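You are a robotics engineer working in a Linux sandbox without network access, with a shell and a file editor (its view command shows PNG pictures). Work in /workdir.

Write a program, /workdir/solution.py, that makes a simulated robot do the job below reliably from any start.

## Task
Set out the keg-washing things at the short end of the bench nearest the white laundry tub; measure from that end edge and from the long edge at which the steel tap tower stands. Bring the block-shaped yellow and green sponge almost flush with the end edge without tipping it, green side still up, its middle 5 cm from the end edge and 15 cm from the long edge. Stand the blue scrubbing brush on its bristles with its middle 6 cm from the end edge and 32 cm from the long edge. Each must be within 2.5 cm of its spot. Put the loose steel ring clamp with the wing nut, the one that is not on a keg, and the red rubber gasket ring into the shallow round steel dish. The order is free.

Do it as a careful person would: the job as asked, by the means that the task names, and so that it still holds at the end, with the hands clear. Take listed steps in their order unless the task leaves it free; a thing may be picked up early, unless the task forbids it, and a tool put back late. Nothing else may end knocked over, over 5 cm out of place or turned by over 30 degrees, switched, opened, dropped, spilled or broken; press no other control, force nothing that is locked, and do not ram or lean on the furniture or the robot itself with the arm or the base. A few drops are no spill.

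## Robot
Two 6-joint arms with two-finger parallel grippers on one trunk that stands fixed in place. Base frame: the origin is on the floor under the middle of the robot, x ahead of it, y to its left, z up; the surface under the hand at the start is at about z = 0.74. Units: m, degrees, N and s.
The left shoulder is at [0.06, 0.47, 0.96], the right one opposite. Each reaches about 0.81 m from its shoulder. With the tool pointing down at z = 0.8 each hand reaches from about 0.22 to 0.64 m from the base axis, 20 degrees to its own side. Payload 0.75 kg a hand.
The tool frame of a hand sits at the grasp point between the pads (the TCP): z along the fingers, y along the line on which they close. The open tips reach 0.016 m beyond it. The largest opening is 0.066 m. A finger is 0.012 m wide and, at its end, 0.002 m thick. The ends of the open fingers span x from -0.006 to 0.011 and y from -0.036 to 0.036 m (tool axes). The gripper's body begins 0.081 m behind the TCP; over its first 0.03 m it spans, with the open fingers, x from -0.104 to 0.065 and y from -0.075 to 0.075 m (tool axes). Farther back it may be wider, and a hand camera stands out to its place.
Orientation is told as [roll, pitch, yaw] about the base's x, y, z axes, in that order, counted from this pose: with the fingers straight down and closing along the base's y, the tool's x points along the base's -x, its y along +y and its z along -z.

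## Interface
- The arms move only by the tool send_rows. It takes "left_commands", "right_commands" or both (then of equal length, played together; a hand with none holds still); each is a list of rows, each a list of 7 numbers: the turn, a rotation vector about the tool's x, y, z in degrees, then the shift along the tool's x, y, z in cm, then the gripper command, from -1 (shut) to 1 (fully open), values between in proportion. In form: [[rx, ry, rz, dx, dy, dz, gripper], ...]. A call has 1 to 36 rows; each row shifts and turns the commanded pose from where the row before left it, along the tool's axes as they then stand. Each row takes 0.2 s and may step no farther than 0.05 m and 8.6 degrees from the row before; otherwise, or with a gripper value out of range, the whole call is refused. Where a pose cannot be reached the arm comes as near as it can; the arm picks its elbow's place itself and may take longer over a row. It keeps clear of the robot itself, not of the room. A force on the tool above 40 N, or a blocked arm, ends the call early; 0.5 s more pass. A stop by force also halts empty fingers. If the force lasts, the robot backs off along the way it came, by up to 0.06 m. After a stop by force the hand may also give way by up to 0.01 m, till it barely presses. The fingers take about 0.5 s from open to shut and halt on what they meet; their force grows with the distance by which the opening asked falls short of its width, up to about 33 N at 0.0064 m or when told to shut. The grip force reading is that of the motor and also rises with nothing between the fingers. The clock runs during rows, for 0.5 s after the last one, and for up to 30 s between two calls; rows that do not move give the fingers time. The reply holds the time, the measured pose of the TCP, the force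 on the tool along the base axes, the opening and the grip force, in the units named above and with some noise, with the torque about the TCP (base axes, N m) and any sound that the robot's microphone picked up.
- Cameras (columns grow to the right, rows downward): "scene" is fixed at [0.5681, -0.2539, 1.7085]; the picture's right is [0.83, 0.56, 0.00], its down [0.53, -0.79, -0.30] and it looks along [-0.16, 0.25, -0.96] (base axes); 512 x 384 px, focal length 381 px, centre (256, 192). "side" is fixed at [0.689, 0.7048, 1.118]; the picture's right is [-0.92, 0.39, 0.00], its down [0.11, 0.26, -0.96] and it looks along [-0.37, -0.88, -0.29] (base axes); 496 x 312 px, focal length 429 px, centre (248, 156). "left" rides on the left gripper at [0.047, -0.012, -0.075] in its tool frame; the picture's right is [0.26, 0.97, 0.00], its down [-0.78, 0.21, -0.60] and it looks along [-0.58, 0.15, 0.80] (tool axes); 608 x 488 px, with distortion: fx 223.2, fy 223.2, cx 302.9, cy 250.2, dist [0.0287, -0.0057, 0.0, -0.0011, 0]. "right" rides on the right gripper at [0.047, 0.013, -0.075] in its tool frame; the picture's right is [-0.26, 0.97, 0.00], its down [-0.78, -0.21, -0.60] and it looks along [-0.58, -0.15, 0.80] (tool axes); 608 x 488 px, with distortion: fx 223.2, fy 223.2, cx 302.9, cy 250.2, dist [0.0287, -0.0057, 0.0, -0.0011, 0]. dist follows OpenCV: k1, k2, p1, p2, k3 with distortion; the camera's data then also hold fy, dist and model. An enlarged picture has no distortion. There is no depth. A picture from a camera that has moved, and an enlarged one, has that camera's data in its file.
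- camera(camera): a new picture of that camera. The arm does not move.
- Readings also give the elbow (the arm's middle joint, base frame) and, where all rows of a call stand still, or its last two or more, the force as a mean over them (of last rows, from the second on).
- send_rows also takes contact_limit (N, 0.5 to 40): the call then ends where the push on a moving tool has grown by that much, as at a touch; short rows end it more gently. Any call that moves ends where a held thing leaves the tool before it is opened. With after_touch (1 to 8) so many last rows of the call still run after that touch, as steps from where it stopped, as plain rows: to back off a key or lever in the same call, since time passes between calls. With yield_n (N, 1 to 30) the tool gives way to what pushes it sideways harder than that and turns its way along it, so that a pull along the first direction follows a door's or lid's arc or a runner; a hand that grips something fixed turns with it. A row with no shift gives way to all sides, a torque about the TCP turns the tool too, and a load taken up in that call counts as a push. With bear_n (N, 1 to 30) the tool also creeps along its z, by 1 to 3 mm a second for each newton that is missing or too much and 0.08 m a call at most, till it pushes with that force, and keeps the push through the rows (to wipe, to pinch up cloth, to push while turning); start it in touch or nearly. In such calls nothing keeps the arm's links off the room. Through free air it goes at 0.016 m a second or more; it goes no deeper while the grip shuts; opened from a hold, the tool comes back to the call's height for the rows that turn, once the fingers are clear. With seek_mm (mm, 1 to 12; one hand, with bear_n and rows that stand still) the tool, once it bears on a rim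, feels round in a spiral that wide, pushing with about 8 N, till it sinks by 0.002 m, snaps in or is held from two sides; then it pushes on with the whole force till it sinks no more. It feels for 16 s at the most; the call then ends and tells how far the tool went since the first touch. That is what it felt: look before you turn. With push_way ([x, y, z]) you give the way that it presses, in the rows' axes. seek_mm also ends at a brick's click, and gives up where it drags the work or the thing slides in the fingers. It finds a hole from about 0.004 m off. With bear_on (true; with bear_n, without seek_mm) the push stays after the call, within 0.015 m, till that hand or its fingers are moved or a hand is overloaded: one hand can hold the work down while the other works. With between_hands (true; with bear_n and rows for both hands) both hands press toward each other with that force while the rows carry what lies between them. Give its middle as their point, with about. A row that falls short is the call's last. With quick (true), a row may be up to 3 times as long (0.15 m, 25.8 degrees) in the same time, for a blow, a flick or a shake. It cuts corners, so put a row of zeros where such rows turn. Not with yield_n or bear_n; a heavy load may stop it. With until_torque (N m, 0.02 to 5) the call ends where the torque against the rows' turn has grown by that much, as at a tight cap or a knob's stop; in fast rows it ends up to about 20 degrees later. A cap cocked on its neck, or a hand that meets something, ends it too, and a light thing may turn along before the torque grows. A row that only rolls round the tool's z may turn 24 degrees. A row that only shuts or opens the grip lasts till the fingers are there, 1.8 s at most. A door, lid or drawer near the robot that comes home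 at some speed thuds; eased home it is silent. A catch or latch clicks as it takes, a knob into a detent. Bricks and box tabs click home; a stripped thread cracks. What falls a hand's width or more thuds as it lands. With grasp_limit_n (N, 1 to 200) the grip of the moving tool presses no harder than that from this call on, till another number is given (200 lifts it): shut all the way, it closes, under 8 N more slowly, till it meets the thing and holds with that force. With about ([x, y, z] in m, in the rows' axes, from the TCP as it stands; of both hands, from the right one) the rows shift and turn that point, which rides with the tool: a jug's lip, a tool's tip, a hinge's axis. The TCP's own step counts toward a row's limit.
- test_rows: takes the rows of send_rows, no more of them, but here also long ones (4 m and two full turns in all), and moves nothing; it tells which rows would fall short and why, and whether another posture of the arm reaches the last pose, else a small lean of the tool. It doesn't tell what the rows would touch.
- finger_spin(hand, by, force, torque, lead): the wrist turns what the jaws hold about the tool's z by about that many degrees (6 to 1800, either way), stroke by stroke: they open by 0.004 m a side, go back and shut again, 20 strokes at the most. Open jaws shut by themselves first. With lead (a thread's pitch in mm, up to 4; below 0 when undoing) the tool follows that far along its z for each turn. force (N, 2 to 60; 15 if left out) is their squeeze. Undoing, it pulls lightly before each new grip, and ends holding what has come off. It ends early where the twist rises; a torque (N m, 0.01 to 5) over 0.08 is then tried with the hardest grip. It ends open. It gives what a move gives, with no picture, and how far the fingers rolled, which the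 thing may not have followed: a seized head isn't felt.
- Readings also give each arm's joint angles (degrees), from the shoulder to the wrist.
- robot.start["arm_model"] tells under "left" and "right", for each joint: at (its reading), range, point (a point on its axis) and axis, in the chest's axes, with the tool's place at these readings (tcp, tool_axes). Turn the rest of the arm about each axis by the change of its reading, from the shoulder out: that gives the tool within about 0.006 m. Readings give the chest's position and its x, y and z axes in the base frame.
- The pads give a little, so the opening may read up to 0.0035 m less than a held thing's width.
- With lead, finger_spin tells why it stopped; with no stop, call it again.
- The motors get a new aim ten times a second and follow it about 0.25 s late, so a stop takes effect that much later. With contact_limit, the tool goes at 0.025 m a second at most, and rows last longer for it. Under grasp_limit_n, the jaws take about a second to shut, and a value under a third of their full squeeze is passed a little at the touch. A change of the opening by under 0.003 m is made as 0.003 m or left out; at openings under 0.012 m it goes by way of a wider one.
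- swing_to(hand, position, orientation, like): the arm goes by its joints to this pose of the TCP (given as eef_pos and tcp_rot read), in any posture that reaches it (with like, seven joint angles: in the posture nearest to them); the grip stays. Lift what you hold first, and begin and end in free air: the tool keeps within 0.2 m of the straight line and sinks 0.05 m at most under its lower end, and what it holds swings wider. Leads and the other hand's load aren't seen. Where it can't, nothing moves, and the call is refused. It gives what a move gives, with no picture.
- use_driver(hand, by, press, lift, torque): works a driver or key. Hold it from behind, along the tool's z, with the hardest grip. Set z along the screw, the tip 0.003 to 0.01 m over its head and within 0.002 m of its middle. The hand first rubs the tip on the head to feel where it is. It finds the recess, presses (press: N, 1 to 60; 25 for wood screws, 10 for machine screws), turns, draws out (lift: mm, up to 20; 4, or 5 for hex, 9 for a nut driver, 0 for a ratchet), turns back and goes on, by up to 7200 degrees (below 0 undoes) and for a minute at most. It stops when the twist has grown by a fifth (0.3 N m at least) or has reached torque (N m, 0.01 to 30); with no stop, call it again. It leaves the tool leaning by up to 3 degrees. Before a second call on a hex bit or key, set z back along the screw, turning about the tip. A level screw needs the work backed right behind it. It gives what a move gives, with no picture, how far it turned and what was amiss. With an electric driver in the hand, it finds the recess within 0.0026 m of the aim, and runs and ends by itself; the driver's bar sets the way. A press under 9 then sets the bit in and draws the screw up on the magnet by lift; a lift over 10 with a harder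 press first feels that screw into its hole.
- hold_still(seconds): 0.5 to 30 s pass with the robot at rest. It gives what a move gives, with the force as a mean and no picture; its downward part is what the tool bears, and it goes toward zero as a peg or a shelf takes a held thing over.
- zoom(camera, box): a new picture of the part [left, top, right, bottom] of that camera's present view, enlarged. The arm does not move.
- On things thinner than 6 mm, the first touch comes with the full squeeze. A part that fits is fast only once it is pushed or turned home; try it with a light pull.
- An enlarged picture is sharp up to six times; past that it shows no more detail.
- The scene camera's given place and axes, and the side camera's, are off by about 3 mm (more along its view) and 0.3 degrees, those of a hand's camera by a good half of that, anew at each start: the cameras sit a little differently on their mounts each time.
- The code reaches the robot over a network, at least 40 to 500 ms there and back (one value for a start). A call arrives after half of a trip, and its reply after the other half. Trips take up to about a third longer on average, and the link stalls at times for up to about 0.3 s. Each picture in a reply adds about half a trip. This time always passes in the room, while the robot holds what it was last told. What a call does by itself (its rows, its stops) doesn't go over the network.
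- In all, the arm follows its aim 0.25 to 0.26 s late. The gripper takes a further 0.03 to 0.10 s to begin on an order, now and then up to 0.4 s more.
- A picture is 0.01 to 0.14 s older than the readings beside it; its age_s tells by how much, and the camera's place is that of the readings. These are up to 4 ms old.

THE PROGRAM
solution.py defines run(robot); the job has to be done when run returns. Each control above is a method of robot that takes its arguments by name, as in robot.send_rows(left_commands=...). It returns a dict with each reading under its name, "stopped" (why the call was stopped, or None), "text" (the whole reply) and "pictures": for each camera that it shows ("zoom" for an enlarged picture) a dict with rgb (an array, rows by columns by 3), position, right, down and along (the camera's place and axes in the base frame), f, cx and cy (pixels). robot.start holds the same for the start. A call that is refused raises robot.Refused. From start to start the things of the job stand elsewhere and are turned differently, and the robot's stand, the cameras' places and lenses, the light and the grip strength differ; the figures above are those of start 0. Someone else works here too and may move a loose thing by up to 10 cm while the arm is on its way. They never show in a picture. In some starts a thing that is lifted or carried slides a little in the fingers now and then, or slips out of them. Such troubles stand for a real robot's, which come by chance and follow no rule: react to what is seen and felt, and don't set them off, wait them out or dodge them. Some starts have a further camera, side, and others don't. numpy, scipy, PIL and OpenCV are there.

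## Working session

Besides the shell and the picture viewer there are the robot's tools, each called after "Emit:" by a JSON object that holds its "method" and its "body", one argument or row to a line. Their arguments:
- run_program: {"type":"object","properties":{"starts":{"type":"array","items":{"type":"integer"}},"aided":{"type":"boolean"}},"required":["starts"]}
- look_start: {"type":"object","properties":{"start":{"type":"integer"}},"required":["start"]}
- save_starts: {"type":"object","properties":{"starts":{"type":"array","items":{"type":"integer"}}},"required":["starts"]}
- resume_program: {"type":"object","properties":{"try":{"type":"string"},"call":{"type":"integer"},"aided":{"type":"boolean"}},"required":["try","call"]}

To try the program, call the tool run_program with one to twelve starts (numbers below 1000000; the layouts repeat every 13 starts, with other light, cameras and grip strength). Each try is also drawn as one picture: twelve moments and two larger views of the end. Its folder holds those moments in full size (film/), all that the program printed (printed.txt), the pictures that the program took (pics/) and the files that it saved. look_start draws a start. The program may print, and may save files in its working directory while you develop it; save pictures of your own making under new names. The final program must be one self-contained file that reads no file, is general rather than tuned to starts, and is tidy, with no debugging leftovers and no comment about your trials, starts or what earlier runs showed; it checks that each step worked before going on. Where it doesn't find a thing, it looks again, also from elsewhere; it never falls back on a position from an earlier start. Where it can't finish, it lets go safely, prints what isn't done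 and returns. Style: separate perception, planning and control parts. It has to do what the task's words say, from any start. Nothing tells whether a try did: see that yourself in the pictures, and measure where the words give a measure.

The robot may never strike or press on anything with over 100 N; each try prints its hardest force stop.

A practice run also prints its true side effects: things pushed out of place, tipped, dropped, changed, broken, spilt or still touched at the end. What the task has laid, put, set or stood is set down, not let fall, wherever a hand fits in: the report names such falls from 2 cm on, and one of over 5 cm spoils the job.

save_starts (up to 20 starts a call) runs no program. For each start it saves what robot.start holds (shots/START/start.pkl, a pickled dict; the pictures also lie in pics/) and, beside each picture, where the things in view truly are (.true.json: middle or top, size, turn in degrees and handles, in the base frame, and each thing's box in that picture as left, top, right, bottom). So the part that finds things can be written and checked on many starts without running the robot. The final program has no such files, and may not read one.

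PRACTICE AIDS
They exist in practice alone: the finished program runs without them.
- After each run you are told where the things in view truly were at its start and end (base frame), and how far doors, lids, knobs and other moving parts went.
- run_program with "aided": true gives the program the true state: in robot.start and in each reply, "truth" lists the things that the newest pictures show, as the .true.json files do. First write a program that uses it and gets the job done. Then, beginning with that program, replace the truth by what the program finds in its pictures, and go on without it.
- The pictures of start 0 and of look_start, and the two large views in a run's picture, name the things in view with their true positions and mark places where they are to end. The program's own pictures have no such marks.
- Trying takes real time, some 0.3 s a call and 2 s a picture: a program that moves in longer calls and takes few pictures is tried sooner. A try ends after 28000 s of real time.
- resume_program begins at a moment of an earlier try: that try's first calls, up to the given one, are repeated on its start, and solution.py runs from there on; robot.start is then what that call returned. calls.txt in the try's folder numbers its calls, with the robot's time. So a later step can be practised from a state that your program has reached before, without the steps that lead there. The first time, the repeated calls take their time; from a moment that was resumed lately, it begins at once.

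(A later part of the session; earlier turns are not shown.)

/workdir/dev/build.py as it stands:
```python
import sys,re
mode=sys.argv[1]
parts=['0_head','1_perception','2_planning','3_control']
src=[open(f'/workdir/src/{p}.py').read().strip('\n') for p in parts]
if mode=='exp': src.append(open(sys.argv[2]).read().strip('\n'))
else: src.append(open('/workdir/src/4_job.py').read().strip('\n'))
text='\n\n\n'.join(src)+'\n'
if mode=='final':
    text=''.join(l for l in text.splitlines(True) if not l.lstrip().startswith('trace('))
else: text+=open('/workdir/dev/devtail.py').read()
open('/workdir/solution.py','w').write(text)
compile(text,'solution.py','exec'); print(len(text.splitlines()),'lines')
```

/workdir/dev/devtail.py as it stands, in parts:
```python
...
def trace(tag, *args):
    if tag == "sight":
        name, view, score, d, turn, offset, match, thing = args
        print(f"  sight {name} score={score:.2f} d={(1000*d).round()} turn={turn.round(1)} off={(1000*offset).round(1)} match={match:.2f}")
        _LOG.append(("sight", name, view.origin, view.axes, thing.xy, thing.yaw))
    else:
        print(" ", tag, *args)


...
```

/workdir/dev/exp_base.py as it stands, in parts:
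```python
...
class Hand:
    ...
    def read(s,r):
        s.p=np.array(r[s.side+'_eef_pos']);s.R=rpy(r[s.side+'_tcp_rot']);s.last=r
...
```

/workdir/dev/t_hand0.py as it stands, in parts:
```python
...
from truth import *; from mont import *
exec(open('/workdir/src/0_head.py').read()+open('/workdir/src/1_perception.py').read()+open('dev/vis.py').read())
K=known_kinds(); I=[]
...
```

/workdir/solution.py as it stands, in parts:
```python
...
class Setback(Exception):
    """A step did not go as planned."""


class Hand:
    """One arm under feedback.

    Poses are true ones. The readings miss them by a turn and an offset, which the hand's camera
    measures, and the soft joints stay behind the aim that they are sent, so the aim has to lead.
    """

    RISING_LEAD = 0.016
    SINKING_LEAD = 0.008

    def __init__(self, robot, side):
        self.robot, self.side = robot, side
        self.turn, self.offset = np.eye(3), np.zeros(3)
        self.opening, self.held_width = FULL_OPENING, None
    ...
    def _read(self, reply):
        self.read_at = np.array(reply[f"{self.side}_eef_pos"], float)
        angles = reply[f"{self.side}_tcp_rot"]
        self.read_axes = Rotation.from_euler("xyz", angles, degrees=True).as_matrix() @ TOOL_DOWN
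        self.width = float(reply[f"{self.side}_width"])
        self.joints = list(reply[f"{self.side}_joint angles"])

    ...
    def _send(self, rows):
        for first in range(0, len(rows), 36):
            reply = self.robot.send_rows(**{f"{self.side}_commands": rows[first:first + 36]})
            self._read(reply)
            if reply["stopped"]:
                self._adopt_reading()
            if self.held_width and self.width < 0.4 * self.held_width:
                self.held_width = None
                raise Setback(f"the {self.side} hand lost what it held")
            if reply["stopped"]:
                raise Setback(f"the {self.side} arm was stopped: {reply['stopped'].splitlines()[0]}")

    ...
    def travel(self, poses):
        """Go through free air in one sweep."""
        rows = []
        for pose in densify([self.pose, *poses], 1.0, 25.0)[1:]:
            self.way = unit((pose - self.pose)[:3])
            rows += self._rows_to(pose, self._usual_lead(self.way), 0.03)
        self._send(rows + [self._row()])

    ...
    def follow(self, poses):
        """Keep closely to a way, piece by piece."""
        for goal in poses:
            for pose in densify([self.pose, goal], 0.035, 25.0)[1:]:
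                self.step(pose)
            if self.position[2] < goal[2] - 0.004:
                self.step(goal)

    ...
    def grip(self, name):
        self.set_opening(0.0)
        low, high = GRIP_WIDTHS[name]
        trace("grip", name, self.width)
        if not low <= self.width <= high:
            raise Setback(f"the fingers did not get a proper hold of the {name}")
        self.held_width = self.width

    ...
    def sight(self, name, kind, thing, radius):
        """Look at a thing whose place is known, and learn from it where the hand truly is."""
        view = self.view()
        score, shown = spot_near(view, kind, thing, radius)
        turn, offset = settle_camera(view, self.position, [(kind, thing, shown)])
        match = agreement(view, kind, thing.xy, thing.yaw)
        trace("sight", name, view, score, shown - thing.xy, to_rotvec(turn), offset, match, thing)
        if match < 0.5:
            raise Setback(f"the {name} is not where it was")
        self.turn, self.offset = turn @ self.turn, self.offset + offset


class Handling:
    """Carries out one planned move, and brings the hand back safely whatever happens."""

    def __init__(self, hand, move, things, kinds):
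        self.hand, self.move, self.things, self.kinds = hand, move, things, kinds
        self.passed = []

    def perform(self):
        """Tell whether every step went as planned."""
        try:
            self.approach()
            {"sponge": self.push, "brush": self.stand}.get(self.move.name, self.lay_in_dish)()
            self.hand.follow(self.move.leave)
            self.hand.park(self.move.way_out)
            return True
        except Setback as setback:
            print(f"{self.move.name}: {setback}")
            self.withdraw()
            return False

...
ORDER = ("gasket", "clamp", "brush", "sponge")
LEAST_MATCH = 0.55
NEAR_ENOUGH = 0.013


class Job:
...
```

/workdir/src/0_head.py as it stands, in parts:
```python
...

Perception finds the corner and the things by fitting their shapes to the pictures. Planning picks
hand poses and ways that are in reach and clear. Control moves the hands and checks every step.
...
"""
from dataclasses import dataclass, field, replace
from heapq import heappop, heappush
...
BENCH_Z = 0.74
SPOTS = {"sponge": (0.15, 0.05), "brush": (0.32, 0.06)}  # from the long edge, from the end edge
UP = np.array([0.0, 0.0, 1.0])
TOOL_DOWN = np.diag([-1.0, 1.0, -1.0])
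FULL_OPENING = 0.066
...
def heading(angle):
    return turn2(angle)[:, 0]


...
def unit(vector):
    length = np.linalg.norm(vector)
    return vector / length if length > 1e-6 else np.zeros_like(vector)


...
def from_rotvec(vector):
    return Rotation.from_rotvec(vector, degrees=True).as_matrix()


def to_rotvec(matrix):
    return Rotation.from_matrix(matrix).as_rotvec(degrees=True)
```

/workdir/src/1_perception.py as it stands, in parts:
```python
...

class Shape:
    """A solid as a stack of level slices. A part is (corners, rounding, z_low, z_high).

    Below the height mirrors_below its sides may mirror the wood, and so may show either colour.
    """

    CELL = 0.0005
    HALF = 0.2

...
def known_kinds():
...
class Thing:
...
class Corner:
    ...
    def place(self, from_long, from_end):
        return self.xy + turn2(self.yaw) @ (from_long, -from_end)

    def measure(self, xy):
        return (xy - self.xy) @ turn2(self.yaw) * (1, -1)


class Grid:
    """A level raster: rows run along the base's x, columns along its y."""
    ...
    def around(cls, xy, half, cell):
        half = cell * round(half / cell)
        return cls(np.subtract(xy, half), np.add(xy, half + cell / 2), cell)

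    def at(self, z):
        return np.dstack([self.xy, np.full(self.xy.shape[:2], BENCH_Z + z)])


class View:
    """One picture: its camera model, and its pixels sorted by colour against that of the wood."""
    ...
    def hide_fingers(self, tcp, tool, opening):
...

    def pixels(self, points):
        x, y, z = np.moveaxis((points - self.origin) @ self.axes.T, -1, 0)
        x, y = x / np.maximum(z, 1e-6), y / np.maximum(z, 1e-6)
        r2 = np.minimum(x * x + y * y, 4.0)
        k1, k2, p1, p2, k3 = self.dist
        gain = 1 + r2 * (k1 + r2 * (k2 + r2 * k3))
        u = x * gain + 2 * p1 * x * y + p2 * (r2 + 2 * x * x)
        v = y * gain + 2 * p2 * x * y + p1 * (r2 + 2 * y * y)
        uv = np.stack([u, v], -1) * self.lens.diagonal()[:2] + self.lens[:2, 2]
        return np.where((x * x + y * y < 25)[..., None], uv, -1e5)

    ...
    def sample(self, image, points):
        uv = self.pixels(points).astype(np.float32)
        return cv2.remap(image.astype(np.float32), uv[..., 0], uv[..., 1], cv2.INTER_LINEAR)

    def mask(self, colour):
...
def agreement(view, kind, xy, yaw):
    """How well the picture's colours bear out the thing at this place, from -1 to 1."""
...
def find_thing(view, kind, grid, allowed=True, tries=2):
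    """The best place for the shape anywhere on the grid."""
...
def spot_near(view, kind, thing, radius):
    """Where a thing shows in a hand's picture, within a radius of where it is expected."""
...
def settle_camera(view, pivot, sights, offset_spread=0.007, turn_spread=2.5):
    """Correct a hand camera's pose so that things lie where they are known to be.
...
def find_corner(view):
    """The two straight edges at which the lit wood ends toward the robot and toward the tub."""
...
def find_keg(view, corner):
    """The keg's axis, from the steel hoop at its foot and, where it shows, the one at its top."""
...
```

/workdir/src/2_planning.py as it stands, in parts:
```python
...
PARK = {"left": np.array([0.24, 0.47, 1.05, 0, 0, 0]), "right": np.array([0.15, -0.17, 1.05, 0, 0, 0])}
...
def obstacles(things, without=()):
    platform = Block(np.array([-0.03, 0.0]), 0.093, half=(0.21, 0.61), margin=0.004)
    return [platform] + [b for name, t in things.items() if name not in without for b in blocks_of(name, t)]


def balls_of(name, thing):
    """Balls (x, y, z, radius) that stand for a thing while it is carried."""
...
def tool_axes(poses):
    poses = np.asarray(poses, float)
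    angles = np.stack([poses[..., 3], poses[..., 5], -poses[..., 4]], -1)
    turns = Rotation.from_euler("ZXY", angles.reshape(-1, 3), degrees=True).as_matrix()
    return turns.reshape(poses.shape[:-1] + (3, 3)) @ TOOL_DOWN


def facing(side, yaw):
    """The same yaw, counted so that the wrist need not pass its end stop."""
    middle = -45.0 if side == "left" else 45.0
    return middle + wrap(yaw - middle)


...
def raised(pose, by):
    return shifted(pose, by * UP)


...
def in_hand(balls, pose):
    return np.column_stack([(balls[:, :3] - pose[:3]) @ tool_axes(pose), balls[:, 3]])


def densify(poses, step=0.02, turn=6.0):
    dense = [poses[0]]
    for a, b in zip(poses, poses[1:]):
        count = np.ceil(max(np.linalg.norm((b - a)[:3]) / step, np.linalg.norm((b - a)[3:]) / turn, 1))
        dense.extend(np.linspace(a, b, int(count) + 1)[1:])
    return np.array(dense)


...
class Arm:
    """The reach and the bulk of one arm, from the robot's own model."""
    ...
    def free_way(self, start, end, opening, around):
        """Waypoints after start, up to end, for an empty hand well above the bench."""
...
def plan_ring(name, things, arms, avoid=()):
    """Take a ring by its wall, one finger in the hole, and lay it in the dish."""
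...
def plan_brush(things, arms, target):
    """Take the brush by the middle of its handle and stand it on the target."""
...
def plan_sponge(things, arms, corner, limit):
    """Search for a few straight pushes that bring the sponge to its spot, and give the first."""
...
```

View /tmp/a.png

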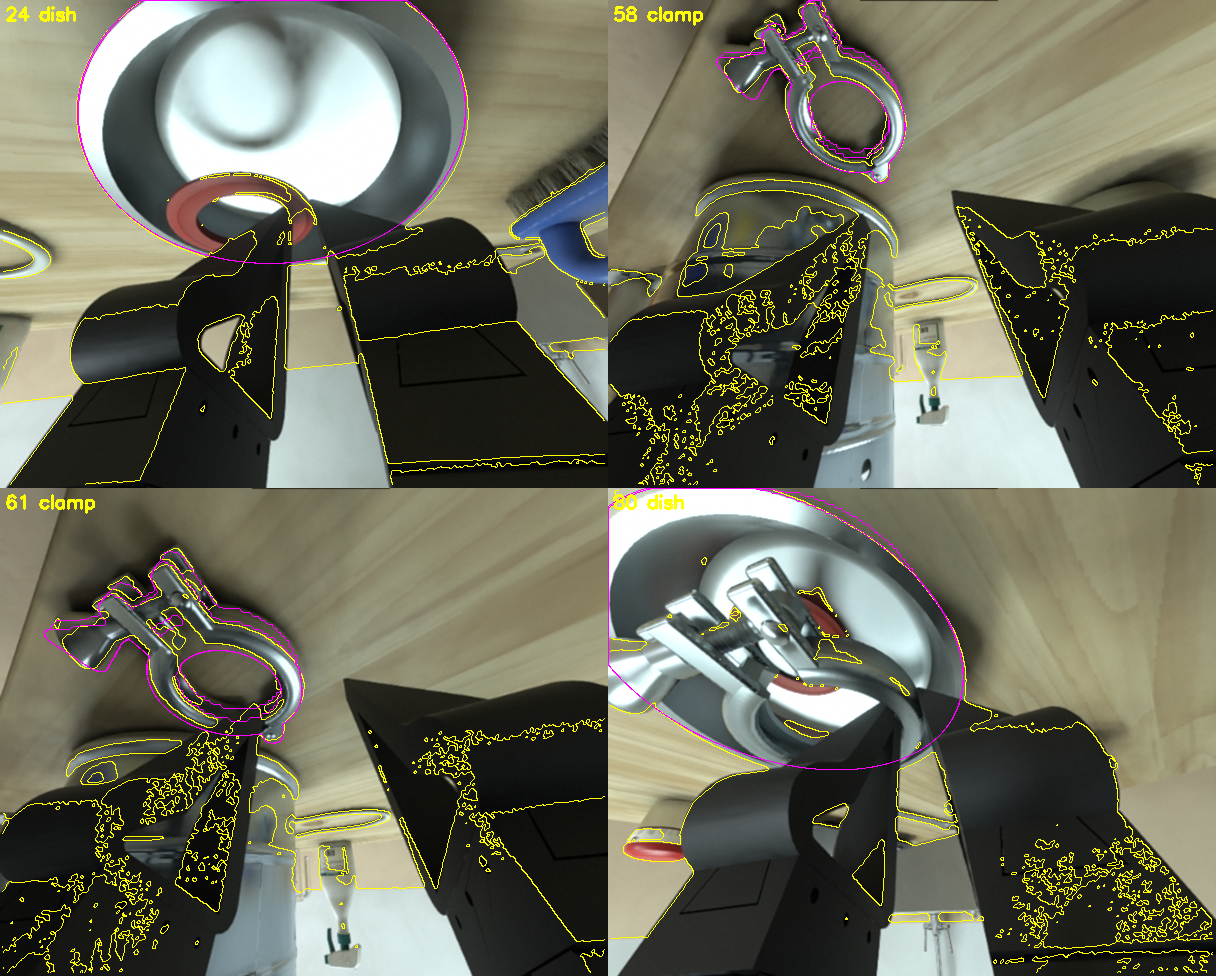

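```bash
cd /workdir; cat > src/3_control.py <<'EOF'
# --------------------------------------------------------------------------------------------------
# Control
# --------------------------------------------------------------------------------------------------

GRIP_WIDTHS = {"gasket": (0.002, 0.016), "clamp": (0.005, 0.02), "brush": (0.014, 0.034)}


class Setback(Exception):
    """A step did not go as planned."""


class Hand:
    """One arm under feedback.

    Poses are true ones. The readings miss them by a turn and an offset, which the hand's camera
    measures, and the soft joints stay behind the aim that they are sent, so the aim has to lead.
    """

    def __init__(self, robot, side):
        self.robot, self.side, self.arm = robot, side, Arm(side, robot.start)
        self.turn, self.offset = np.eye(3), np.zeros(3)
        self.opening, self.held_width = FULL_OPENING, None
        self._read(robot.start)
        self._adopt_reading()

    def _read(self, reply):
        self.read_at = np.array(reply[f"{self.side}_eef_pos"], float)
        angles = reply[f"{self.side}_tcp_rot"]
        self.read_axes = Rotation.from_euler("xyz", angles, degrees=True).as_matrix() @ TOOL_DOWN
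        self.width = float(reply[f"{self.side}_width"])
        self.support = float(reply[f"{self.side}_ft_force"][2])

    def _adopt_reading(self):
        self.aim, self.aim_axes, self.way = self.read_at.copy(), self.read_axes.copy(), np.zeros(3)
        yaw, roll, pitch = Rotation.from_matrix(self.axes @ TOOL_DOWN).as_euler("ZXY", degrees=True)
        self.pose = np.array([*self.position, facing(self.side, yaw), -pitch, roll])

    @property
    def position(self):
        return self.read_at + self.offset

    @property
    def axes(self):
        return self.turn @ self.read_axes

    @property
    def lead(self):
        return self.aim - self.read_at

    def _usual_lead(self, way):
        outward = unit((self.pose[:3] - self.arm.shoulder) * (1, 1, 0))
        return way[2] * (0.006 * outward + 0.014 * UP if way[2] > 0 else 0.0045 * outward + 0.0075 * UP)

    def _row(self, turn=(0, 0, 0), shift=(0, 0, 0)):
        return [float(v) for v in (*turn, *(100 * np.array(shift)), 2 * self.opening / FULL_OPENING - 1)]

    def _rows_to(self, pose, lead, stride=0.012):
        aim, axes = pose[:3] - self.offset + lead, self.turn.T @ tool_axes(pose)
        turn, shift = to_rotvec(self.aim_axes.T @ axes), aim - self.aim
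        parts = int(np.ceil(max(np.linalg.norm(shift) / stride, np.linalg.norm(turn) / 6, 1)))
        rows = []
        for _ in range(parts):
            rows.append(self._row(turn / parts, self.aim_axes.T @ shift / parts))
            self.aim_axes = self.aim_axes @ from_rotvec(turn / parts)
        self.aim, self.pose = aim, np.array(pose)
        return rows

    def _send(self, rows, rest=1):
        rows = rows + [self._row()] * rest
        for first in range(0, len(rows), 36):
            try:
                reply = self.robot.send_rows(**{f"{self.side}_commands": rows[first:first + 36]})
            except self.robot.Refused as refusal:
                self._adopt_reading()
                raise Setback(f"a move of the {self.side} arm was refused: {refusal}") from refusal
            self._read(reply)
            if reply["stopped"]:
                self._adopt_reading()
            if self.held_width and self.width < 0.4 * self.held_width:
                self.held_width = None
                raise Setback(f"the {self.side} hand lost what it held")
            if reply["stopped"]:
                raise Setback(reply["stopped"].splitlines()[0])

    def travel(self, poses):
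        """Go through free air in one sweep."""
        rows = []
        for pose in densify([self.pose, *poses], 1.0, 25.0)[1:]:
            self.way = unit((pose - self.pose)[:3])
            rows += self._rows_to(pose, self._usual_lead(self.way), 0.03)
        self._send(rows)

    def step(self, pose):
        """A short, slow move, which keeps the lead found so far as long as the way stays the same."""
        way = unit((pose - self.pose)[:3])
        rows, lead = [], np.clip(self.lead, -0.035, 0.035)
        if way.any() and way @ self.way < 0.7:
            lead = self._usual_lead(way)
            rows = self._rows_to(self.pose, lead)
        self.way = way if way.any() else self.way
        self._send(rows + self._rows_to(pose, lead))

    def follow(self, poses):
        """Keep closely to a way, piece by piece."""
        for goal in poses:
            for pose in densify([self.pose, goal], 0.035, 25.0)[1:]:
                self.step(pose)
            if self.position[2] < goal[2] - 0.004:
                self.step(goal)

    def sink(self, pose, beyond=0.0):
        """Feel the way down to a pose, or so far beyond it.

        Tell how high above the pose something bore the hand, or None if nothing did.
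        """
        self.step(raised(pose, self.pose[2] - pose[2] - 0.006))
        self.step(raised(self.pose, -0.006))
        free_lead, free_support, stalls = self.lead, self.support, 0
        lead = self.lead
        while self.position[2] > pose[2] - beyond + 0.0015:
            height = self.position[2]
            stride = np.clip(0.4 * (height - pose[2]), 0.003, 0.008)
            lead[:2] = (lead[:2] + self.lead[:2]) / 2
            self._send(self._rows_to(raised(self.pose, -stride), lead), rest=2)
            stalls = stalls + 1 if height - self.position[2] < 0.4 * stride else 0
            if self.support - free_support > (3 if stalls else 9) or stalls > 2:
                lead[2] = free_lead[2] - 0.001
                self._send(self._rows_to(raised(pose, self.position[2] - pose[2]), lead))
                return self.position[2] - pose[2]
            if not stalls:
                free_lead, free_support = self.lead, self.support
        self.pose = np.array(pose)
        return None

    def grip(self, name):
        self.opening = 0.0
        self._send([], rest=4)
        low, high = GRIP_WIDTHS[name]
        trace("grip", name, self.width)
        if not low <= self.width <= high:
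            raise Setback("the fingers did not get a proper hold")
        self.held_width = self.width

    def release(self, opening):
        self.opening, self.held_width = opening, None
        self._send([], rest=4)

    def park(self, way):
        self.turn, self.offset = np.eye(3), np.zeros(3)
        self.travel(way)

    def view(self):
        view = View(self.robot.camera(camera=self.side)["pictures"][self.side])
        view.shift(self.read_at, self.turn, self.offset)
        view.hide_fingers(self.position, self.axes, self.width)
        return view

    def sight(self, kind, thing, radius, held=()):
        """Look at a thing whose place is known and learn from it where the hand truly is.

        Tell whether the thing was there.
        """
        view = self.view()
        for ball in held:
            view.hide_ball(self.position + self.axes @ ball[:3], ball[3] + 0.007)
        score, shown = spot_near(view, kind, thing, radius)
        turn, offset = settle_camera(view, self.position, [(kind, thing, shown)])
        match = agreement(view, kind, thing.xy, thing.yaw)
        trace("sight", kind.colour, view, score, shown - thing.xy, to_rotvec(turn), offset, match, thing)
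        if match < LEAST_MATCH:
            return False
        self.turn, self.offset = turn @ self.turn, self.offset + offset
        return True


class Handling:
    """Carries out one planned move, and brings the hand back safely whatever happens."""

    def __init__(self, hand, move, things, kinds):
        self.hand, self.move, self.things, self.kinds = hand, move, things, kinds
        self.passed = []

    def perform(self):
        try:
            self.approach()
            {"sponge": self.push, "brush": self.stand}.get(self.move.name, self.lay_in_dish)()
            self.hand.follow(self.move.leave)
            self.hand.park(self.move.way_out)
        except Setback as setback:
            print(f"{self.move.name}: {setback}")
            self.put_back()
            self.withdraw()

    def sight(self, name, radius, held=()):
        if not self.hand.sight(self.kinds[name], self.things[name], radius, held):
            raise Setback(f"the {name} is not where it was")

    def touch_down(self, pose, highest):
        height = self.hand.sink(pose, beyond=0.025)
        trace("touch", height and round(1000 * height))
        if height is None or height > highest:
            raise Setback("the hand did not touch down at the height that it should")

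    def reach_down(self, pose):
        height = self.hand.sink(pose)
        if height is not None and height > 0.008:
            raise Setback("the fingers met something on the way down")

    def approach(self):
        self.hand.opening = self.move.opening
        self.hand.travel(self.move.way_in)
        self.sight(self.move.name, 0.04 + self.things[self.move.name].doubt)
        self.hand.follow([self.move.hover])
        self.sight(self.move.name, 0.014)

    def carry(self):
        self.hand.grip(self.move.name)
        for pose in self.move.route:
            self.hand.follow([pose])
            self.passed.append(pose)

    def lay_in_dish(self):
        name = self.move.name
        self.touch_down(self.move.begin, 0.012)
        self.carry()
        self.sight("dish", 0.035, in_hand(balls_of(name, self.things[name]), self.move.begin))
        self.touch_down(self.move.end, 0.02)
        self.hand.release(0.022)

    def stand(self):
        self.reach_down(self.move.begin)
        self.carry()
        self.touch_down(self.move.end, 0.02)
        self.hand.release(self.move.opening)

    def push(self):
        self.reach_down(self.move.begin)
        self.hand.follow([*self.move.route, self.move.end])

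    def put_back(self):
        """Take what is still held back along its way and set it down where it was."""
        with suppress(Setback):
            if self.hand.held_width and self.passed:
                self.hand.follow(self.passed[::-1])
        with suppress(Setback):
            if self.hand.held_width:
                self.hand.sink(raised(self.hand.pose, self.move.begin[2] - self.hand.pose[2]), beyond=0.025)
        with suppress(Setback):
            if self.hand.opening == 0 and self.hand.width > 0.002:
                self.hand.release(self.move.opening)

    def withdraw(self):
        hand, home = self.hand, PARK[self.hand.side]
        for _ in range(4):
            with suppress(Setback):
                clear = raised(hand.pose, max(BENCH_Z + 0.12 - hand.pose[2], 0.0))
                hand.follow([clear])
                way = hand.arm.free_way(clear, home, hand.opening, obstacles(self.things))
                hand.park(way or [raised(clear, 0.1), home])
                return
        raise Setback(f"the {hand.side} arm cannot get back to its parking place")
EOF
python - <<'EOF'
p='/workdir/src/0_head.py'; s=open(p).read()
s=s.replace("from dataclasses import dataclass, field, replace","from contextlib import suppress\nfrom dataclasses import dataclass, replace")
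open(p,'w').write(s)
p='/workdir/src/1_perception.py'; s=open(p).read()
s=s.replace('''    def pixels(self, points):''','''    def hide_ball(self, centre, radius):
        rim = np.array([heading(a) for a in range(0, 360, 45)]) @ self.axes[:2]
        uv = self.pixels(centre + radius * rim)
        if (uv > -1e4).all():
            cv2.fillConvexPoly(self.seen, cv2.convexHull(uv.astype(np.int32)), 0)

    def pixels(self, points):''')
s=s.replace('''class Shape:''','''LEAST_MATCH = 0.55


class Shape:''',1)
s=s.rstrip()+'''


def look_into(view, dish):
    """The brightness over the dish's floor, unknown where it is red."""
    grid = Grid.around(dish.xy, 0.054, 0.002)
    points = grid.at(0.015)
    red = cv2.dilate(view.mask("red").astype(np.uint8), np.ones((3, 3), np.uint8))
    known = (np.linalg.norm(grid.xy - dish.xy, axis=-1) < 0.054) & (view.sample(red, points) < 0.5)
    return np.where(known, view.sample(view.light, points), np.nan)


def share_changed(before, after):
    change = (after - before)[np.isfinite(after - before)]
    return float(np.mean(np.abs(change) > 0.25)) if len(change) else 0.0
'''
open(p,'w').write(s)
p='/workdir/dev/devtail.py'; s=open(p).read()
s=s.replace("name, view, score, d, turn, offset, match, thing = args","name, view, score, d, turn, offset, match, thing = args\n        name = dict(green='sponge', blue='brush', steel='clamp', red='gasket', filled='dish')[name]")
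open(p,'w').write(s)
EOF
cat > src/4_job.py <<'EOF'
# --------------------------------------------------------------------------------------------------
# The job
# --------------------------------------------------------------------------------------------------

ORDER = ("gasket", "clamp", "brush", "sponge")
NEAR_ENOUGH = 0.013


class Job:
    def __init__(self, robot):
        self.robot = robot
        self.kinds = known_kinds()
        self.hands = {side: Hand(robot, side) for side in PARK}
        self.arms = [hand.arm for hand in self.hands.values()]
        self.corner = None
        self.things = {}
        self.in_dish = set()
        self.tries = {name: [] for name in ORDER}

    def survey(self):
        view = View(self.robot.camera(camera="scene")["pictures"]["scene"])
        if self.corner is None:
            self.corner = find_corner(view)
            self.things["keg"] = find_keg(view, self.corner)
        grid = Grid((0.2, -0.55), (0.85, 0.5), 0.002)
        allowed = (self.corner.measure(grid.xy) > 0).all(axis=-1)
        allowed &= np.linalg.norm(grid.xy - self.things["keg"].xy, axis=-1) > 0.14
        for name in ("dish", *ORDER):
            where = allowed
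            if name == "clamp" and "dish" in self.things:
                where = allowed & (np.linalg.norm(grid.xy - self.things["dish"].xy, axis=-1) > 0.095)
            thing = find_thing(view, self.kinds[name], grid, where)
            self.things.pop(name, None)
            if thing.match >= LEAST_MATCH:
                self.things[name] = thing
        inside = look_into(view, self.things["dish"])
        change = share_changed(self.without_clamp, inside) if hasattr(self, "without_clamp") else 0
        if "clamp" in self.things:
            self.without_clamp = inside
        elif change > 0.15:
            self.in_dish.add("clamp")
        if "gasket" in self.things and np.linalg.norm(self.things["gasket"].xy - self.things["dish"].xy) < 0.055:
            self.in_dish.add("gasket")
        trace("survey", " ".join(f"{n[0]}={(1000*t.xy).round().astype(int)}/{t.yaw:.0f}/{t.match:.2f}" for n, t in self.things.items() if n != "keg"), f"chg={change:.2f}")

    def is_done(self, name):
        thing = self.things.get(name)
        if name in SPOTS:
            return thing is not None and np.linalg.norm(thing.xy - self.corner.place(*SPOTS[name])) < NEAR_ENOUGH
        return name in self.in_dish

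    def plan(self, name):
        if name not in self.things:
            return None
        if name == "sponge":
            return (plan_sponge(self.things, self.arms, self.corner, 6.0)
                    or plan_sponge(self.things, self.arms, self.corner, np.inf))
        if name == "brush":
            return plan_brush(self.things, self.arms, Thing(self.corner.place(*SPOTS[name]), self.corner.yaw))
        return plan_ring(name, self.things, self.arms, self.tries[name])

    def work(self):
        for side, hand in self.hands.items():
            hand.park([PARK[side]])
        self.survey()
        while True:
            open_steps = [n for n in ORDER if not self.is_done(n) and len(self.tries[n]) < 5]
            move = next(filter(None, map(self.plan, open_steps)), None)
            if move is None:
                break
            trace("MOVE", move.name, move.arm.side, (1000*move.begin[:2]).round(), move.begin[3:].round(), (1000*move.end[:2]).round(), move.end[3:].round(), round(move.cost, 1))
            self.tries[move.name].append((move.arm.side, move.begin[3]))
            Handling(self.hands[move.arm.side], move, self.things, self.kinds).perform()
            self.survey()
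        print("not done:", [n for n in ORDER if not self.is_done(n)])


def run(robot):
    Job(robot).work()
EOF
cat >> dev/devtail.py <<'EOF'


import builtins as _b
_OUT = []


def print(*a):
    _OUT.append(" ".join(map(str, a)))


_run2 = run


def run(robot):
    try:
        _run2(robot)
    finally:
        open("trace.txt", "w").write("\n".join(_OUT) + "\n")
        _b.print(" | ".join(l[:70] for l in _OUT if not l.startswith(" ")))
EOF
python dev/build.py dev
```

```text
1331 lines
```

Emit:
{"method": "run_program", "body": {
  "starts": [7,8,10,12]
}}

```text
start 7: the program ran to its end; ended at 201 s after 145 calls; force stops 0; side effects: none; picture: runs/009_start7/film.png
truly, at the start (base frame, m): sponge middle [0.444, 0.02, 0.756]; bench top [0.55, -0.465, 0.74], turned 90.0 degrees; scrubbing brush middle [0.51, 0.115, 0.782], turned -180.0 degrees; spare clamp middle [0.397, -0.223, 0.749], turned 144.0 degrees; steel parts dish middle [0.595, -0.072, 0.76], turned -88.0 degrees; red spare gasket middle [0.406, -0.111, 0.742], turned 54.0 degrees; small keg clamp jaw middle [0.433, -0.399, 1.057], turned to -0.2 degrees (shut 0.0, open 115.0); small keg gas post middle [0.416, -0.412, 1.081], turned to 0.0 degrees (shut 0.0, open 180.0); spare clamp swing bolt middle [0.349, -0.215, 0.75], turned to 0.1 degrees (shut 0.0, open 95.0); spare clamp wing nut middle [0.331, -0.239, 0.75], turned to 45.7 degrees (shut 0.0, open 2520.0); small keg clamp wing nut middle [0.481, -0.391, 1.057], turned to 4.7 degrees (shut 0.0, open 2520.0); small keg cap middle [0.43, -0.421, 0.983], turned 90.0 degrees; spare clamp jaw middle [0.377, -0.255, 0.749], turned to -0.1 degrees (shut 0.0, open 115.0); small keg clamp middle [0.43, -0.437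, 1.057], turned -8.0 degrees; small keg middle [0.43, -0.42, 0.898], turned 90.0 degrees
truly, at the end (base frame, m): sponge middle [0.43, 0.233, 0.756]; bench top [0.55, -0.465, 0.74], turned 90.0 degrees; scrubbing brush middle [0.594, 0.224, 0.782], turned -180.0 degrees; spare clamp middle [0.584, -0.044, 0.755], turned -168.0 degrees; steel parts dish middle [0.587, -0.075, 0.76], turned -85.0 degrees; red spare gasket middle [0.572, -0.06, 0.744], turned 88.0 degrees; small keg gas post middle [0.416, -0.412, 1.081], turned to 0.0 degrees (shut 0.0, open 180.0); small keg clamp jaw middle [0.433, -0.399, 1.057], turned to -0.2 degrees (shut 0.0, open 115.0); small keg cap middle [0.43, -0.421, 0.983], turned 90.0 degrees; small keg clamp middle [0.43, -0.437, 1.057], turned -8.0 degrees; small keg clamp wing nut middle [0.481, -0.391, 1.057], turned to 4.7 degrees (shut 0.0, open 2520.0); small keg middle [0.43, -0.42, 0.898], turned 90.0 degrees
truly, parts that move: small keg clamp jaw turns from 0 (shut) to 115 (open) degrees: -0.2 at the start, -0.2 to -0.2 on the way, -0.2 at the end; small keg gas post turns from 0 (shut) to 180 (open) degrees: 0 at the start, 0 to 0 on the way, 0 at the end; spare clamp swing bolt turns from 0 (shut) to 95 (open) degrees: 0.1 at the start, -0 to 0.1 on the way, -0 at the end; spare clamp wing nut turns from 0 (shut) to 2520 (open) degrees: 45.7 at the start, 45.7 to 46.7 on the way, 46.7 at the end; small keg clamp wing nut turns from 0 (shut) to 2520 (open) degrees: 4.7 at the start, 4.7 to 4.7 on the way, 4.7 at the end; spare clamp jaw turns from 0 (shut) to 115 (open) degrees: -0.1 at the start, -0.1 to -0 on the way, -0 at the end; spare clamp washer slides from 0 (shut) to 10 (open) mm: 0.2 at the start, 0.2 to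 0.2 on the way, 0.2 at the end; dial turns from 0 (shut) to 355 (open) degrees: 0 at the start, 0 to 0 on the way, 0 at the end
not done: []

start 8: the program ran to its end; ended at 393 s after 256 calls; force stops 0; side effects: none; picture: runs/009_start8/film.png
truly, at the start (base frame, m): sponge middle [0.341, 0.281, 0.756]; bench top [0.55, -0.365, 0.74], turned 90.0 degrees; scrubbing brush middle [0.618, 0.172, 0.782], turned -180.0 degrees; spare clamp middle [0.334, -0.146, 0.749], turned 168.0 degrees; steel parts dish middle [0.556, 0.034, 0.76], turned 180.0 degrees; red spare gasket middle [0.398, 0.009, 0.742], turned 126.0 degrees; spare clamp swing bolt middle [0.287, -0.158, 0.75], turned to 0.1 degrees (shut 0.0, open 95.0); spare clamp jaw middle [0.329, -0.183, 0.749], turned to -0.1 degrees (shut 0.0, open 115.0); spare clamp wing nut middle [0.281, -0.188, 0.75], turned to 46.1 degrees (shut 0.0, open 2520.0); small keg clamp jaw middle [0.433, -0.299, 1.057], turned to -0.2 degrees (shut 0.0, open 115.0); small keg clamp wing nut middle [0.481, -0.291, 1.057], turned to 4.8 degrees (shut 0.0, open 2520.0); small keg cap middle [0.43, -0.321, 0.983], turned 90.0 degrees; small keg gas post middle [0.416, -0.312, 1.081], turned to 0.0 degrees (shut 0.0, open 180.0); small keg middle [0.43, -0.32, 0.898], turned 90.0 degrees; small keg clamp swing bolt middle [0.476, -0.322, 1.057], turned to 0.1 degrees (shut 0.0, open 95.0); small keg clamp middle [0.43, -0.337, 1.057], turned -8.0 degrees
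truly, at the end (base frame, m): sponge middle [0.423, 0.339, 0.756]; bench top [0.55, -0.365, 0.74], turned 90.0 degrees; scrubbing brush middle [0.596, 0.324, 0.782], turned 179.0 degrees; spare clamp middle [0.564, 0.059, 0.753], turned 150.0 degrees; steel parts dish middle [0.547, 0.037, 0.76], turned -179.0 degrees; red spare gasket middle [0.538, 0.021, 0.744], turned 115.0 degrees; small keg gas post middle [0.416, -0.312, 1.081], turned to 0.0 degrees (shut 0.0, open 180.0); small keg clamp jaw middle [0.433, -0.299, 1.057], turned to -0.2 degrees (shut 0.0, open 115.0); small keg clamp middle [0.43, -0.337, 1.057], turned -8.0 degrees; small keg cap middle [0.43, -0.321, 0.983], turned 90.0 degrees; small keg clamp wing nut middle [0.481, -0.291, 1.057], turned to 4.8 degrees (shut 0.0, open 2520.0); small keg clamp swing bolt middle [0.476, -0.322, 1.057], turned to 0.1 degrees (shut 0.0, open 95.0); small keg middle [0.43, -0.32, 0.898], turned 90.0 degrees
truly, parts that move: spare clamp swing bolt turns from 0 (shut) to 95 (open) degrees: 0.1 at the start, -0 to 0.1 on the way, -0 at the end; spare clamp jaw turns from 0 (shut) to 115 (open) degrees: -0.1 at the start, -0.1 to -0 on the way, -0 at the end; spare clamp wing nut turns from 0 (shut) to 2520 (open) degrees: 46.1 at the start, 46.1 to 48.8 on the way, 48.8 at the end; small keg clamp jaw turns from 0 (shut) to 115 (open) degrees: -0.2 at the start, -0.2 to -0.2 on the way, -0.2 at the end; small keg clamp wing nut turns from 0 (shut) to 2520 (open) degrees: 4.8 at the start, 4.8 to 4.8 on the way, 4.8 at the end; small keg gas post turns from 0 (shut) to 180 (open) degrees: 0 at the start, 0 to 0 on the way, 0 at the end; small keg clamp swing bolt turns from 0 (shut) to 95 (open) degrees: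 0.1 at the start, 0.1 to 0.1 on the way, 0.1 at the end; spare clamp washer slides from 0 (shut) to 10 (open) mm: 0.2 at the start, 0.2 to 0.2 on the way, 0.2 at the end
clamp: the dish is not where it was | clamp: the hand did not touch down at the height that it should | clamp: the left hand lost what it held | not done: []

start 10: the program ran to its end; ended at 704 s after 412 calls; force stops 0; side effects: none; picture: runs/009_start10/film.png
truly, at the start (base frame, m): sponge middle [0.304, 0.195, 0.756]; bench top [0.55, -0.415, 0.74], turned 90.0 degrees; scrubbing brush middle [0.58, 0.167, 0.782], turned -180.0 degrees; spare clamp middle [0.327, -0.188, 0.749], turned -174.0 degrees; steel parts dish middle [0.599, -0.059, 0.76], turned 127.0 degrees; red spare gasket middle [0.348, 0.041, 0.742], turned -8.0 degrees; spare clamp swing bolt middle [0.286, -0.214, 0.75], turned to 0.1 degrees (shut 0.0, open 95.0); spare clamp jaw middle [0.334, -0.226, 0.749], turned to -0.1 degrees (shut 0.0, open 115.0); spare clamp wing nut middle [0.29, -0.245, 0.75], turned to 45.9 degrees (shut 0.0, open 2520.0); small keg clamp jaw middle [0.433, -0.349, 1.057], turned to -0.2 degrees (shut 0.0, open 115.0); small keg clamp wing nut middle [0.481, -0.341, 1.057], turned to 4.7 degrees (shut 0.0, open 2520.0); small keg cap middle [0.43, -0.371, 0.983], turned 90.0 degrees; small keg gas post middle [0.417, -0.362, 1.081], turned to 0.0 degrees (shut 0.0, open 180.0); small keg middle [0.43, -0.37, 0.898], turned 90.0 degrees; small keg clamp middle [0.43, -0.386, 1.057], turned -8.0 degrees; small keg beer post middle [0.455, -0.398, 1.194], turned to 0.0 degrees (shut 0.0, open 180.0)
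truly, at the end (base frame, m): sponge middle [0.423, 0.283, 0.756]; bench top [0.55, -0.415, 0.74], turned 90.0 degrees; scrubbing brush middle [0.595, 0.276, 0.782], turned -180.0 degrees; spare clamp middle [0.565, -0.026, 0.753], turned -154.0 degrees; steel parts dish middle [0.574, -0.052, 0.76], turned 127.0 degrees; red spare gasket middle [0.57, -0.068, 0.744], turned -116.0 degrees; small keg gas post middle [0.417, -0.362, 1.081], turned to 0.0 degrees (shut 0.0, open 180.0); small keg clamp jaw middle [0.433, -0.349, 1.057], turned to -0.2 degrees (shut 0.0, open 115.0); small keg clamp middle [0.43, -0.386, 1.057], turned -8.0 degrees; small keg cap middle [0.43, -0.371, 0.983], turned 90.0 degrees; small keg clamp wing nut middle [0.481, -0.341, 1.057], turned to 4.7 degrees (shut 0.0, open 2520.0); small keg middle [0.43, -0.37, 0.898], turned 90.0 degrees; small keg beer post middle [0.455, -0.398, 1.194], turned to 0.0 degrees (shut 0.0, open 180.0)
truly, parts that move: spare clamp swing bolt turns from 0 (shut) to 95 (open) degrees: 0.1 at the start, -0 to 0.1 on the way, -0 at the end; spare clamp jaw turns from 0 (shut) to 115 (open) degrees: -0.1 at the start, -0.1 to -0 on the way, -0 at the end; spare clamp wing nut turns from 0 (shut) to 2520 (open) degrees: 45.9 at the start, 45.9 to 47.3 on the way, 47.3 at the end; small keg clamp jaw turns from 0 (shut) to 115 (open) degrees: -0.2 at the start, -0.2 to -0.2 on the way, -0.2 at the end; small keg clamp wing nut turns from 0 (shut) to 2520 (open) degrees: 4.7 at the start, 4.7 to 4.7 on the way, 4.7 at the end; small keg gas post turns from 0 (shut) to 180 (open) degrees: 0 at the start, 0 to 0 on the way, 0 at the end; small keg beer post turns from 0 (shut) to 180 (open) degrees: 0 at the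 start, 0 to 0 on the way, 0 at the end; dial turns from 0 (shut) to 355 (open) degrees: 0 at the start, 0 to 0 on the way, 0 at the end
gasket: the hand did not touch down at the height that it should | gasket: the hand did not touch down at the height that it should | gasket: the hand did not touch down at the height that it should | gasket: the hand did not touch down at the height that it should | not done: []

start 12: the program ran to its end; ended at 739 s after 492 calls; force stops 0; side effects: parts dish was pushed out of place; picture: runs/009_start12/film.png
truly, at the start (base frame, m): sponge middle [0.345, 0.092, 0.756]; bench top [0.55, -0.465, 0.74], turned 90.0 degrees; scrubbing brush middle [0.602, 0.058, 0.782], turned -180.0 degrees; spare clamp middle [0.4, -0.184, 0.749], turned -158.0 degrees; steel parts dish middle [0.625, -0.148, 0.76], turned -87.0 degrees; red spare gasket middle [0.445, -0.046, 0.742], turned 140.0 degrees; spare clamp swing bolt middle [0.368, -0.221, 0.75], turned to 0.1 degrees (shut 0.0, open 95.0); spare clamp jaw middle [0.417, -0.218, 0.749], turned to -0.1 degrees (shut 0.0, open 115.0); spare clamp wing nut middle [0.38, -0.249, 0.75], turned to 46.1 degrees (shut 0.0, open 2520.0); small keg clamp jaw middle [0.433, -0.399, 1.057], turned to -0.2 degrees (shut 0.0, open 115.0); small keg clamp wing nut middle [0.481, -0.391, 1.057], turned to 4.7 degrees (shut 0.0, open 2520.0); small keg gas post middle [0.416, -0.412, 1.081], turned to 0.0 degrees (shut 0.0, open 180.0); small keg cap middle [0.43, -0.421, 0.983], turned 90.0 degrees; small keg clamp middle [0.43, -0.437, 1.057], turned -8.0 degrees; small keg middle [0.43, -0.42, 0.898], turned 90.0 degrees
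truly, at the end (base frame, m): sponge middle [0.423, 0.231, 0.756]; bench top [0.55, -0.465, 0.74], turned 90.0 degrees; scrubbing brush middle [0.597, 0.222, 0.782], turned 180.0 degrees; spare clamp middle [0.397, -0.172, 0.749], turned -173.0 degrees; steel parts dish middle [0.538, -0.163, 0.76], turned -77.0 degrees; red spare gasket middle [0.533, -0.178, 0.744], turned 129.0 degrees; small keg gas post middle [0.416, -0.412, 1.081], turned to 0.0 degrees (shut 0.0, open 180.0); small keg clamp jaw middle [0.433, -0.399, 1.057], turned to -0.2 degrees (shut 0.0, open 115.0); spare clamp swing bolt middle [0.356, -0.198, 0.75], turned to 0.0 degrees (shut 0.0, open 95.0); spare clamp wing nut middle [0.36, -0.229, 0.75], turned to 52.3 degrees (shut 0.0, open 2520.0); small keg cap middle [0.43, -0.421, 0.983], turned 90.0 degrees; small keg clamp middle [0.43, -0.437, 1.057], turned -8.0 degrees; small keg clamp wing nut middle [0.481, -0.391, 1.057], turned to 4.7 degrees (shut 0.0, open 2520.0); spare clamp jaw middle [0.404, -0.209, 0.75], turned to -0.0 degrees (shut 0.0, open 115.0); small keg middle [0.43, -0.42, 0.898], turned 90.0 degrees
truly, parts that move: spare clamp swing bolt turns from 0 (shut) to 95 (open) degrees: 0.1 at the start, -0 to 0.1 on the way, 0 at the end; spare clamp jaw turns from 0 (shut) to 115 (open) degrees: -0.1 at the start, -0.1 to -0 on the way, -0 at the end; spare clamp wing nut turns from 0 (shut) to 2520 (open) degrees: 46.1 at the start, 46.1 to 52.3 on the way, 52.3 at the end; small keg clamp jaw turns from 0 (shut) to 115 (open) degrees: -0.2 at the start, -0.2 to -0.2 on the way, -0.2 at the end; small keg clamp wing nut turns from 0 (shut) to 2520 (open) degrees: 4.7 at the start, 4.7 to 4.7 on the way, 4.7 at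 the end; small keg gas post turns from 0 (shut) to 180 (open) degrees: 0 at the start, 0 to 0 on the way, 0 at the end; spare clamp washer slides from 0 (shut) to 10 (open) mm: 0.2 at the start, 0.2 to 0.2 on the way, 0.2 at the end; dial turns from 0 (shut) to 355 (open) degrees: 0 at the start, 0 to 0 on the way, 0 at the end
gasket: the hand did not touch down at the height that it should | gasket: the hand did not touch down at the height that it should | clamp: the dish is not where it was | clamp: the dish is not where it was | clamp: the dish is not where it was | clamp: the hand did not touch down at the height that it should | clamp: the dish is not where it was | not done: ['clamp']
```

```bash
cd /workdir; cut -c1-150 runs/009_start12/trace.txt | head -70
```

```text
  survey d=[ 625 -147]/0/0.89 g=[443 -43]/0/1.00 c=[ 408 -198]/-157/0.90 b=[601  61]/-0/1.00 s=[342  96]/-0/0.99 chg=0.00
  MOVE gasket right [427. -66.] [-15.  36.   0.] [ 614. -152.] [-15.  36.   0.] 1.9
  sight gasket score=0.80 d=[ -4. -10.] turn=[ 0.9 -1.2  0.9] off=[-2.8  8.7  5.4] match=0.99
  sight gasket score=0.66 d=[ 4. -2.] turn=[-0.5 -1.8  0.2] off=[-3.   1.8 -2.4] match=0.98
  touch 4
  grip gasket 0.0105
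  sight dish score=0.29 d=[-8.  8.] turn=[-2.  -0.1 -0.1] off=[ 5.5 -3.4  0.7] match=0.86
  touch 48
gasket: the hand did not touch down at the height that it should
  survey d=[ 615 -138]/0/0.89 g=[434 -36]/0/1.00 c=[ 409 -198]/-157/0.91 b=[601  61]/-0/1.00 s=[342  96]/-1/0.98 chg=0.00
  MOVE gasket right [425. -62.] [ 0. 36.  0.] [ 604. -144.] [-15.  36.   0.] 1.8
  sight gasket score=0.83 d=[ -2. -12.] turn=[ 1.2 -0.7  0.9] off=[-3.4  8.2  4.7] match=0.99
  sight gasket score=0.64 d=[ 4. -2.] turn=[-0.7 -1.6  0.3] off=[-4.1  2.7 -2. ] match=0.98
  touch 4
  grip gasket 0.0099
  sight dish score=0.29 d=[-10.   6.] turn=[-1.9 -0.3 -0.2] off=[ 8.1 -3.1  1. ] match=0.86
  touch 44
gasket: the hand did not touch down at the height that it should
  survey d=[ 604 -130]/0/0.98 g=[423 -32]/0/1.00 c=[ 409 -198]/-157/0.90 b=[601  60]/-0/1.00 s=[342  96]/-1/0.98 chg=0.00
  MOVE gasket right [409.  -8.] [15. 28.  0.] [ 597. -122.] [ 0. 28.  0.] 1.1
  sight gasket score=0.83 d=[ -2. -10.] turn=[ 0.6 -1.   0.6] off=[-2.   7.9  3.9] match=1.00
  sight gasket score=0.74 d=[ 4. -2.] turn=[-0.4 -0.2 -0.1] off=[-2.5  1.9 -1.1] match=0.97
  touch 4
  grip gasket 0.0109
  sight dish score=0.28 d=[-6.  4.] turn=[-1.2 -0.8  0. ] off=[ 3.4 -2.2 -0.7] match=0.85
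  touch 3
  survey d=[ 604 -128]/0/0.84 g=[ 599 -146]/0/0.91 c=[ 409 -198]/-157/0.90 b=[601  61]/-0/1.00 s=[342  96]/-1/0.99 chg=0.00
  MOVE clamp right [ 384. -175.] [43. 10.  0.] [587. -89.] [30. 20.  0.] 6.0
  sight clamp score=0.80 d=[-4. -2.] turn=[-0.2 -0.7  1.1] off=[1.3 1.6 0.1] match=0.91
  sight clamp score=0.55 d=[ 2. -2.] turn=[ 0.8 -0.7  0.3] off=[-3.7  2.2 -0.8] match=0.87
  touch -3
  grip clamp 0.01
  sight dish score=0.17 d=[2. 2.] turn=[ 2.8  1.8 -0.9] off=[ -6.2 -11.2   1.9] match=0.53
clamp: the dish is not where it was
  survey d=[ 579 -143]/0/0.84 g=[ 576 -161]/0/0.97 c=[ 407 -199]/-159/0.92 b=[601  61]/-0/1.00 s=[342  96]/-0/0.99 chg=0.00
  MOVE clamp right [ 390. -171.] [26. 10.  0.] [ 570. -100.] [15. 20.  0.] 3.9
  sight clamp score=0.80 d=[-4. -2.] turn=[-0.7 -1.5  0.2] off=[ 1.2  3.2 -3.1] match=0.90
  sight clamp score=0.60 d=[ 2. -2.] turn=[ 0.8 -0.6 -0.2] off=[-2.   0.7  0.4] match=0.91
  touch -6
  grip clamp 0.0105
  sight dish score=0.16 d=[2. 0.] turn=[ 4.5  5.5 -0.5] off=[-4.4 -7.1 12.3] match=0.52
clamp: the dish is not where it was
  survey d=[ 550 -158]/0/0.82 g=[ 547 -176]/0/0.98 c=[ 408 -197]/-161/0.93 b=[601  61]/-0/1.00 s=[342  96]/-0/0.99 chg=0.00
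  MOVE clamp right [ 400. -165.] [ 9. 10.  0.] [ 540. -113.] [15. 10.  0.] 2.8
  sight clamp score=0.74 d=[-4. -2.] turn=[ 0.6 -1.5  0.2] off=[1.2 1.1 0.4] match=0.79
  sight clamp score=0.57 d=[ 2. -2.] turn=[-0.5  0.5 -0.4] off=[-0.5  1.7 -4.3] match=0.85
  touch -7
  grip clamp 0.0096
  sight dish score=0.13 d=[2. 0.] turn=[-1.  -0.3 -0.1] off=[-1.6  3.   2.7] match=0.46
clamp: the dish is not where it was
  survey d=[ 550 -158]/0/0.82 g=[ 547 -176]/0/0.98 c=[ 404 -194]/-166/0.90 b=[601  61]/-0/1.00 s=[341  96]/-1/0.98 chg=0.00
  MOVE clamp right [ 408. -162.] [-11.  10.   0.] [ 536. -113.] [15. 10.  0.] 3.3
  sight clamp score=0.74 d=[-4. -2.] turn=[ 1.2 -1.2 -0.6] off=[ 2.1 -0.9  0.2] match=0.84
  sight clamp score=0.53 d=[ 0. -4.] turn=[-0.  -0.7  1.2] off=[-2.6  3.9 -0.3] match=0.82
  touch -3
  grip clamp 0.01
  sight dish score=0.19 d=[0. 2.] turn=[-0.9  0.6  0. ] off=[-0.5  2.   1.2] match=0.68
  touch 47
clamp: the hand did not touch down at the height that it should
  survey d=[ 535 -158]/0/0.78 g=[ 533 -177]/0/0.98 c=[ 405 -191]/-166/0.85 b=[601  61]/-0/1.00 s=[342  96]/-0/0.99 chg=0.00
  MOVE clamp right [ 400. -158.] [ 4. 10.  0.] [ 525. -113.] [15. 10.  0.] 4.3
  sight clamp score=0.70 d=[-4. -2.] turn=[-0.6 -1.2  1.2] off=[ 1.8  2.5 -2.9] match=0.79
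  sight clamp score=0.56 d=[ 2. -2.] turn=[-0.1 -0.6 -0.3] off=[-1.6 -1.  -3.8] match=0.84
  touch -9
  grip clamp 0.0096
  sight dish score=0.13 d=[4. 0.] turn=[-1.6 -0.3 -0.2] off=[-2.7  4.7  3.7] match=0.49
clamp: the dish is not where it was
  survey d=[ 535 -158]/0/0.79 g=[ 533 -177]/0/0.98 c=[ 402 -186]/-172/0.85 b=[601  61]/-0/1.00 s=[342  96]/-0/0.99 chg=0.00
  MOVE brush left [593.  61.] [-0. 45.  0.] [582. 228.] [ 0. 45.  0.] 3.7
  sight brush score=0.63 d=[ -4. -14.] turn=[ 2.4 -0.7  1.3] off=[1.7 7.5 3.4] match=1.00
```

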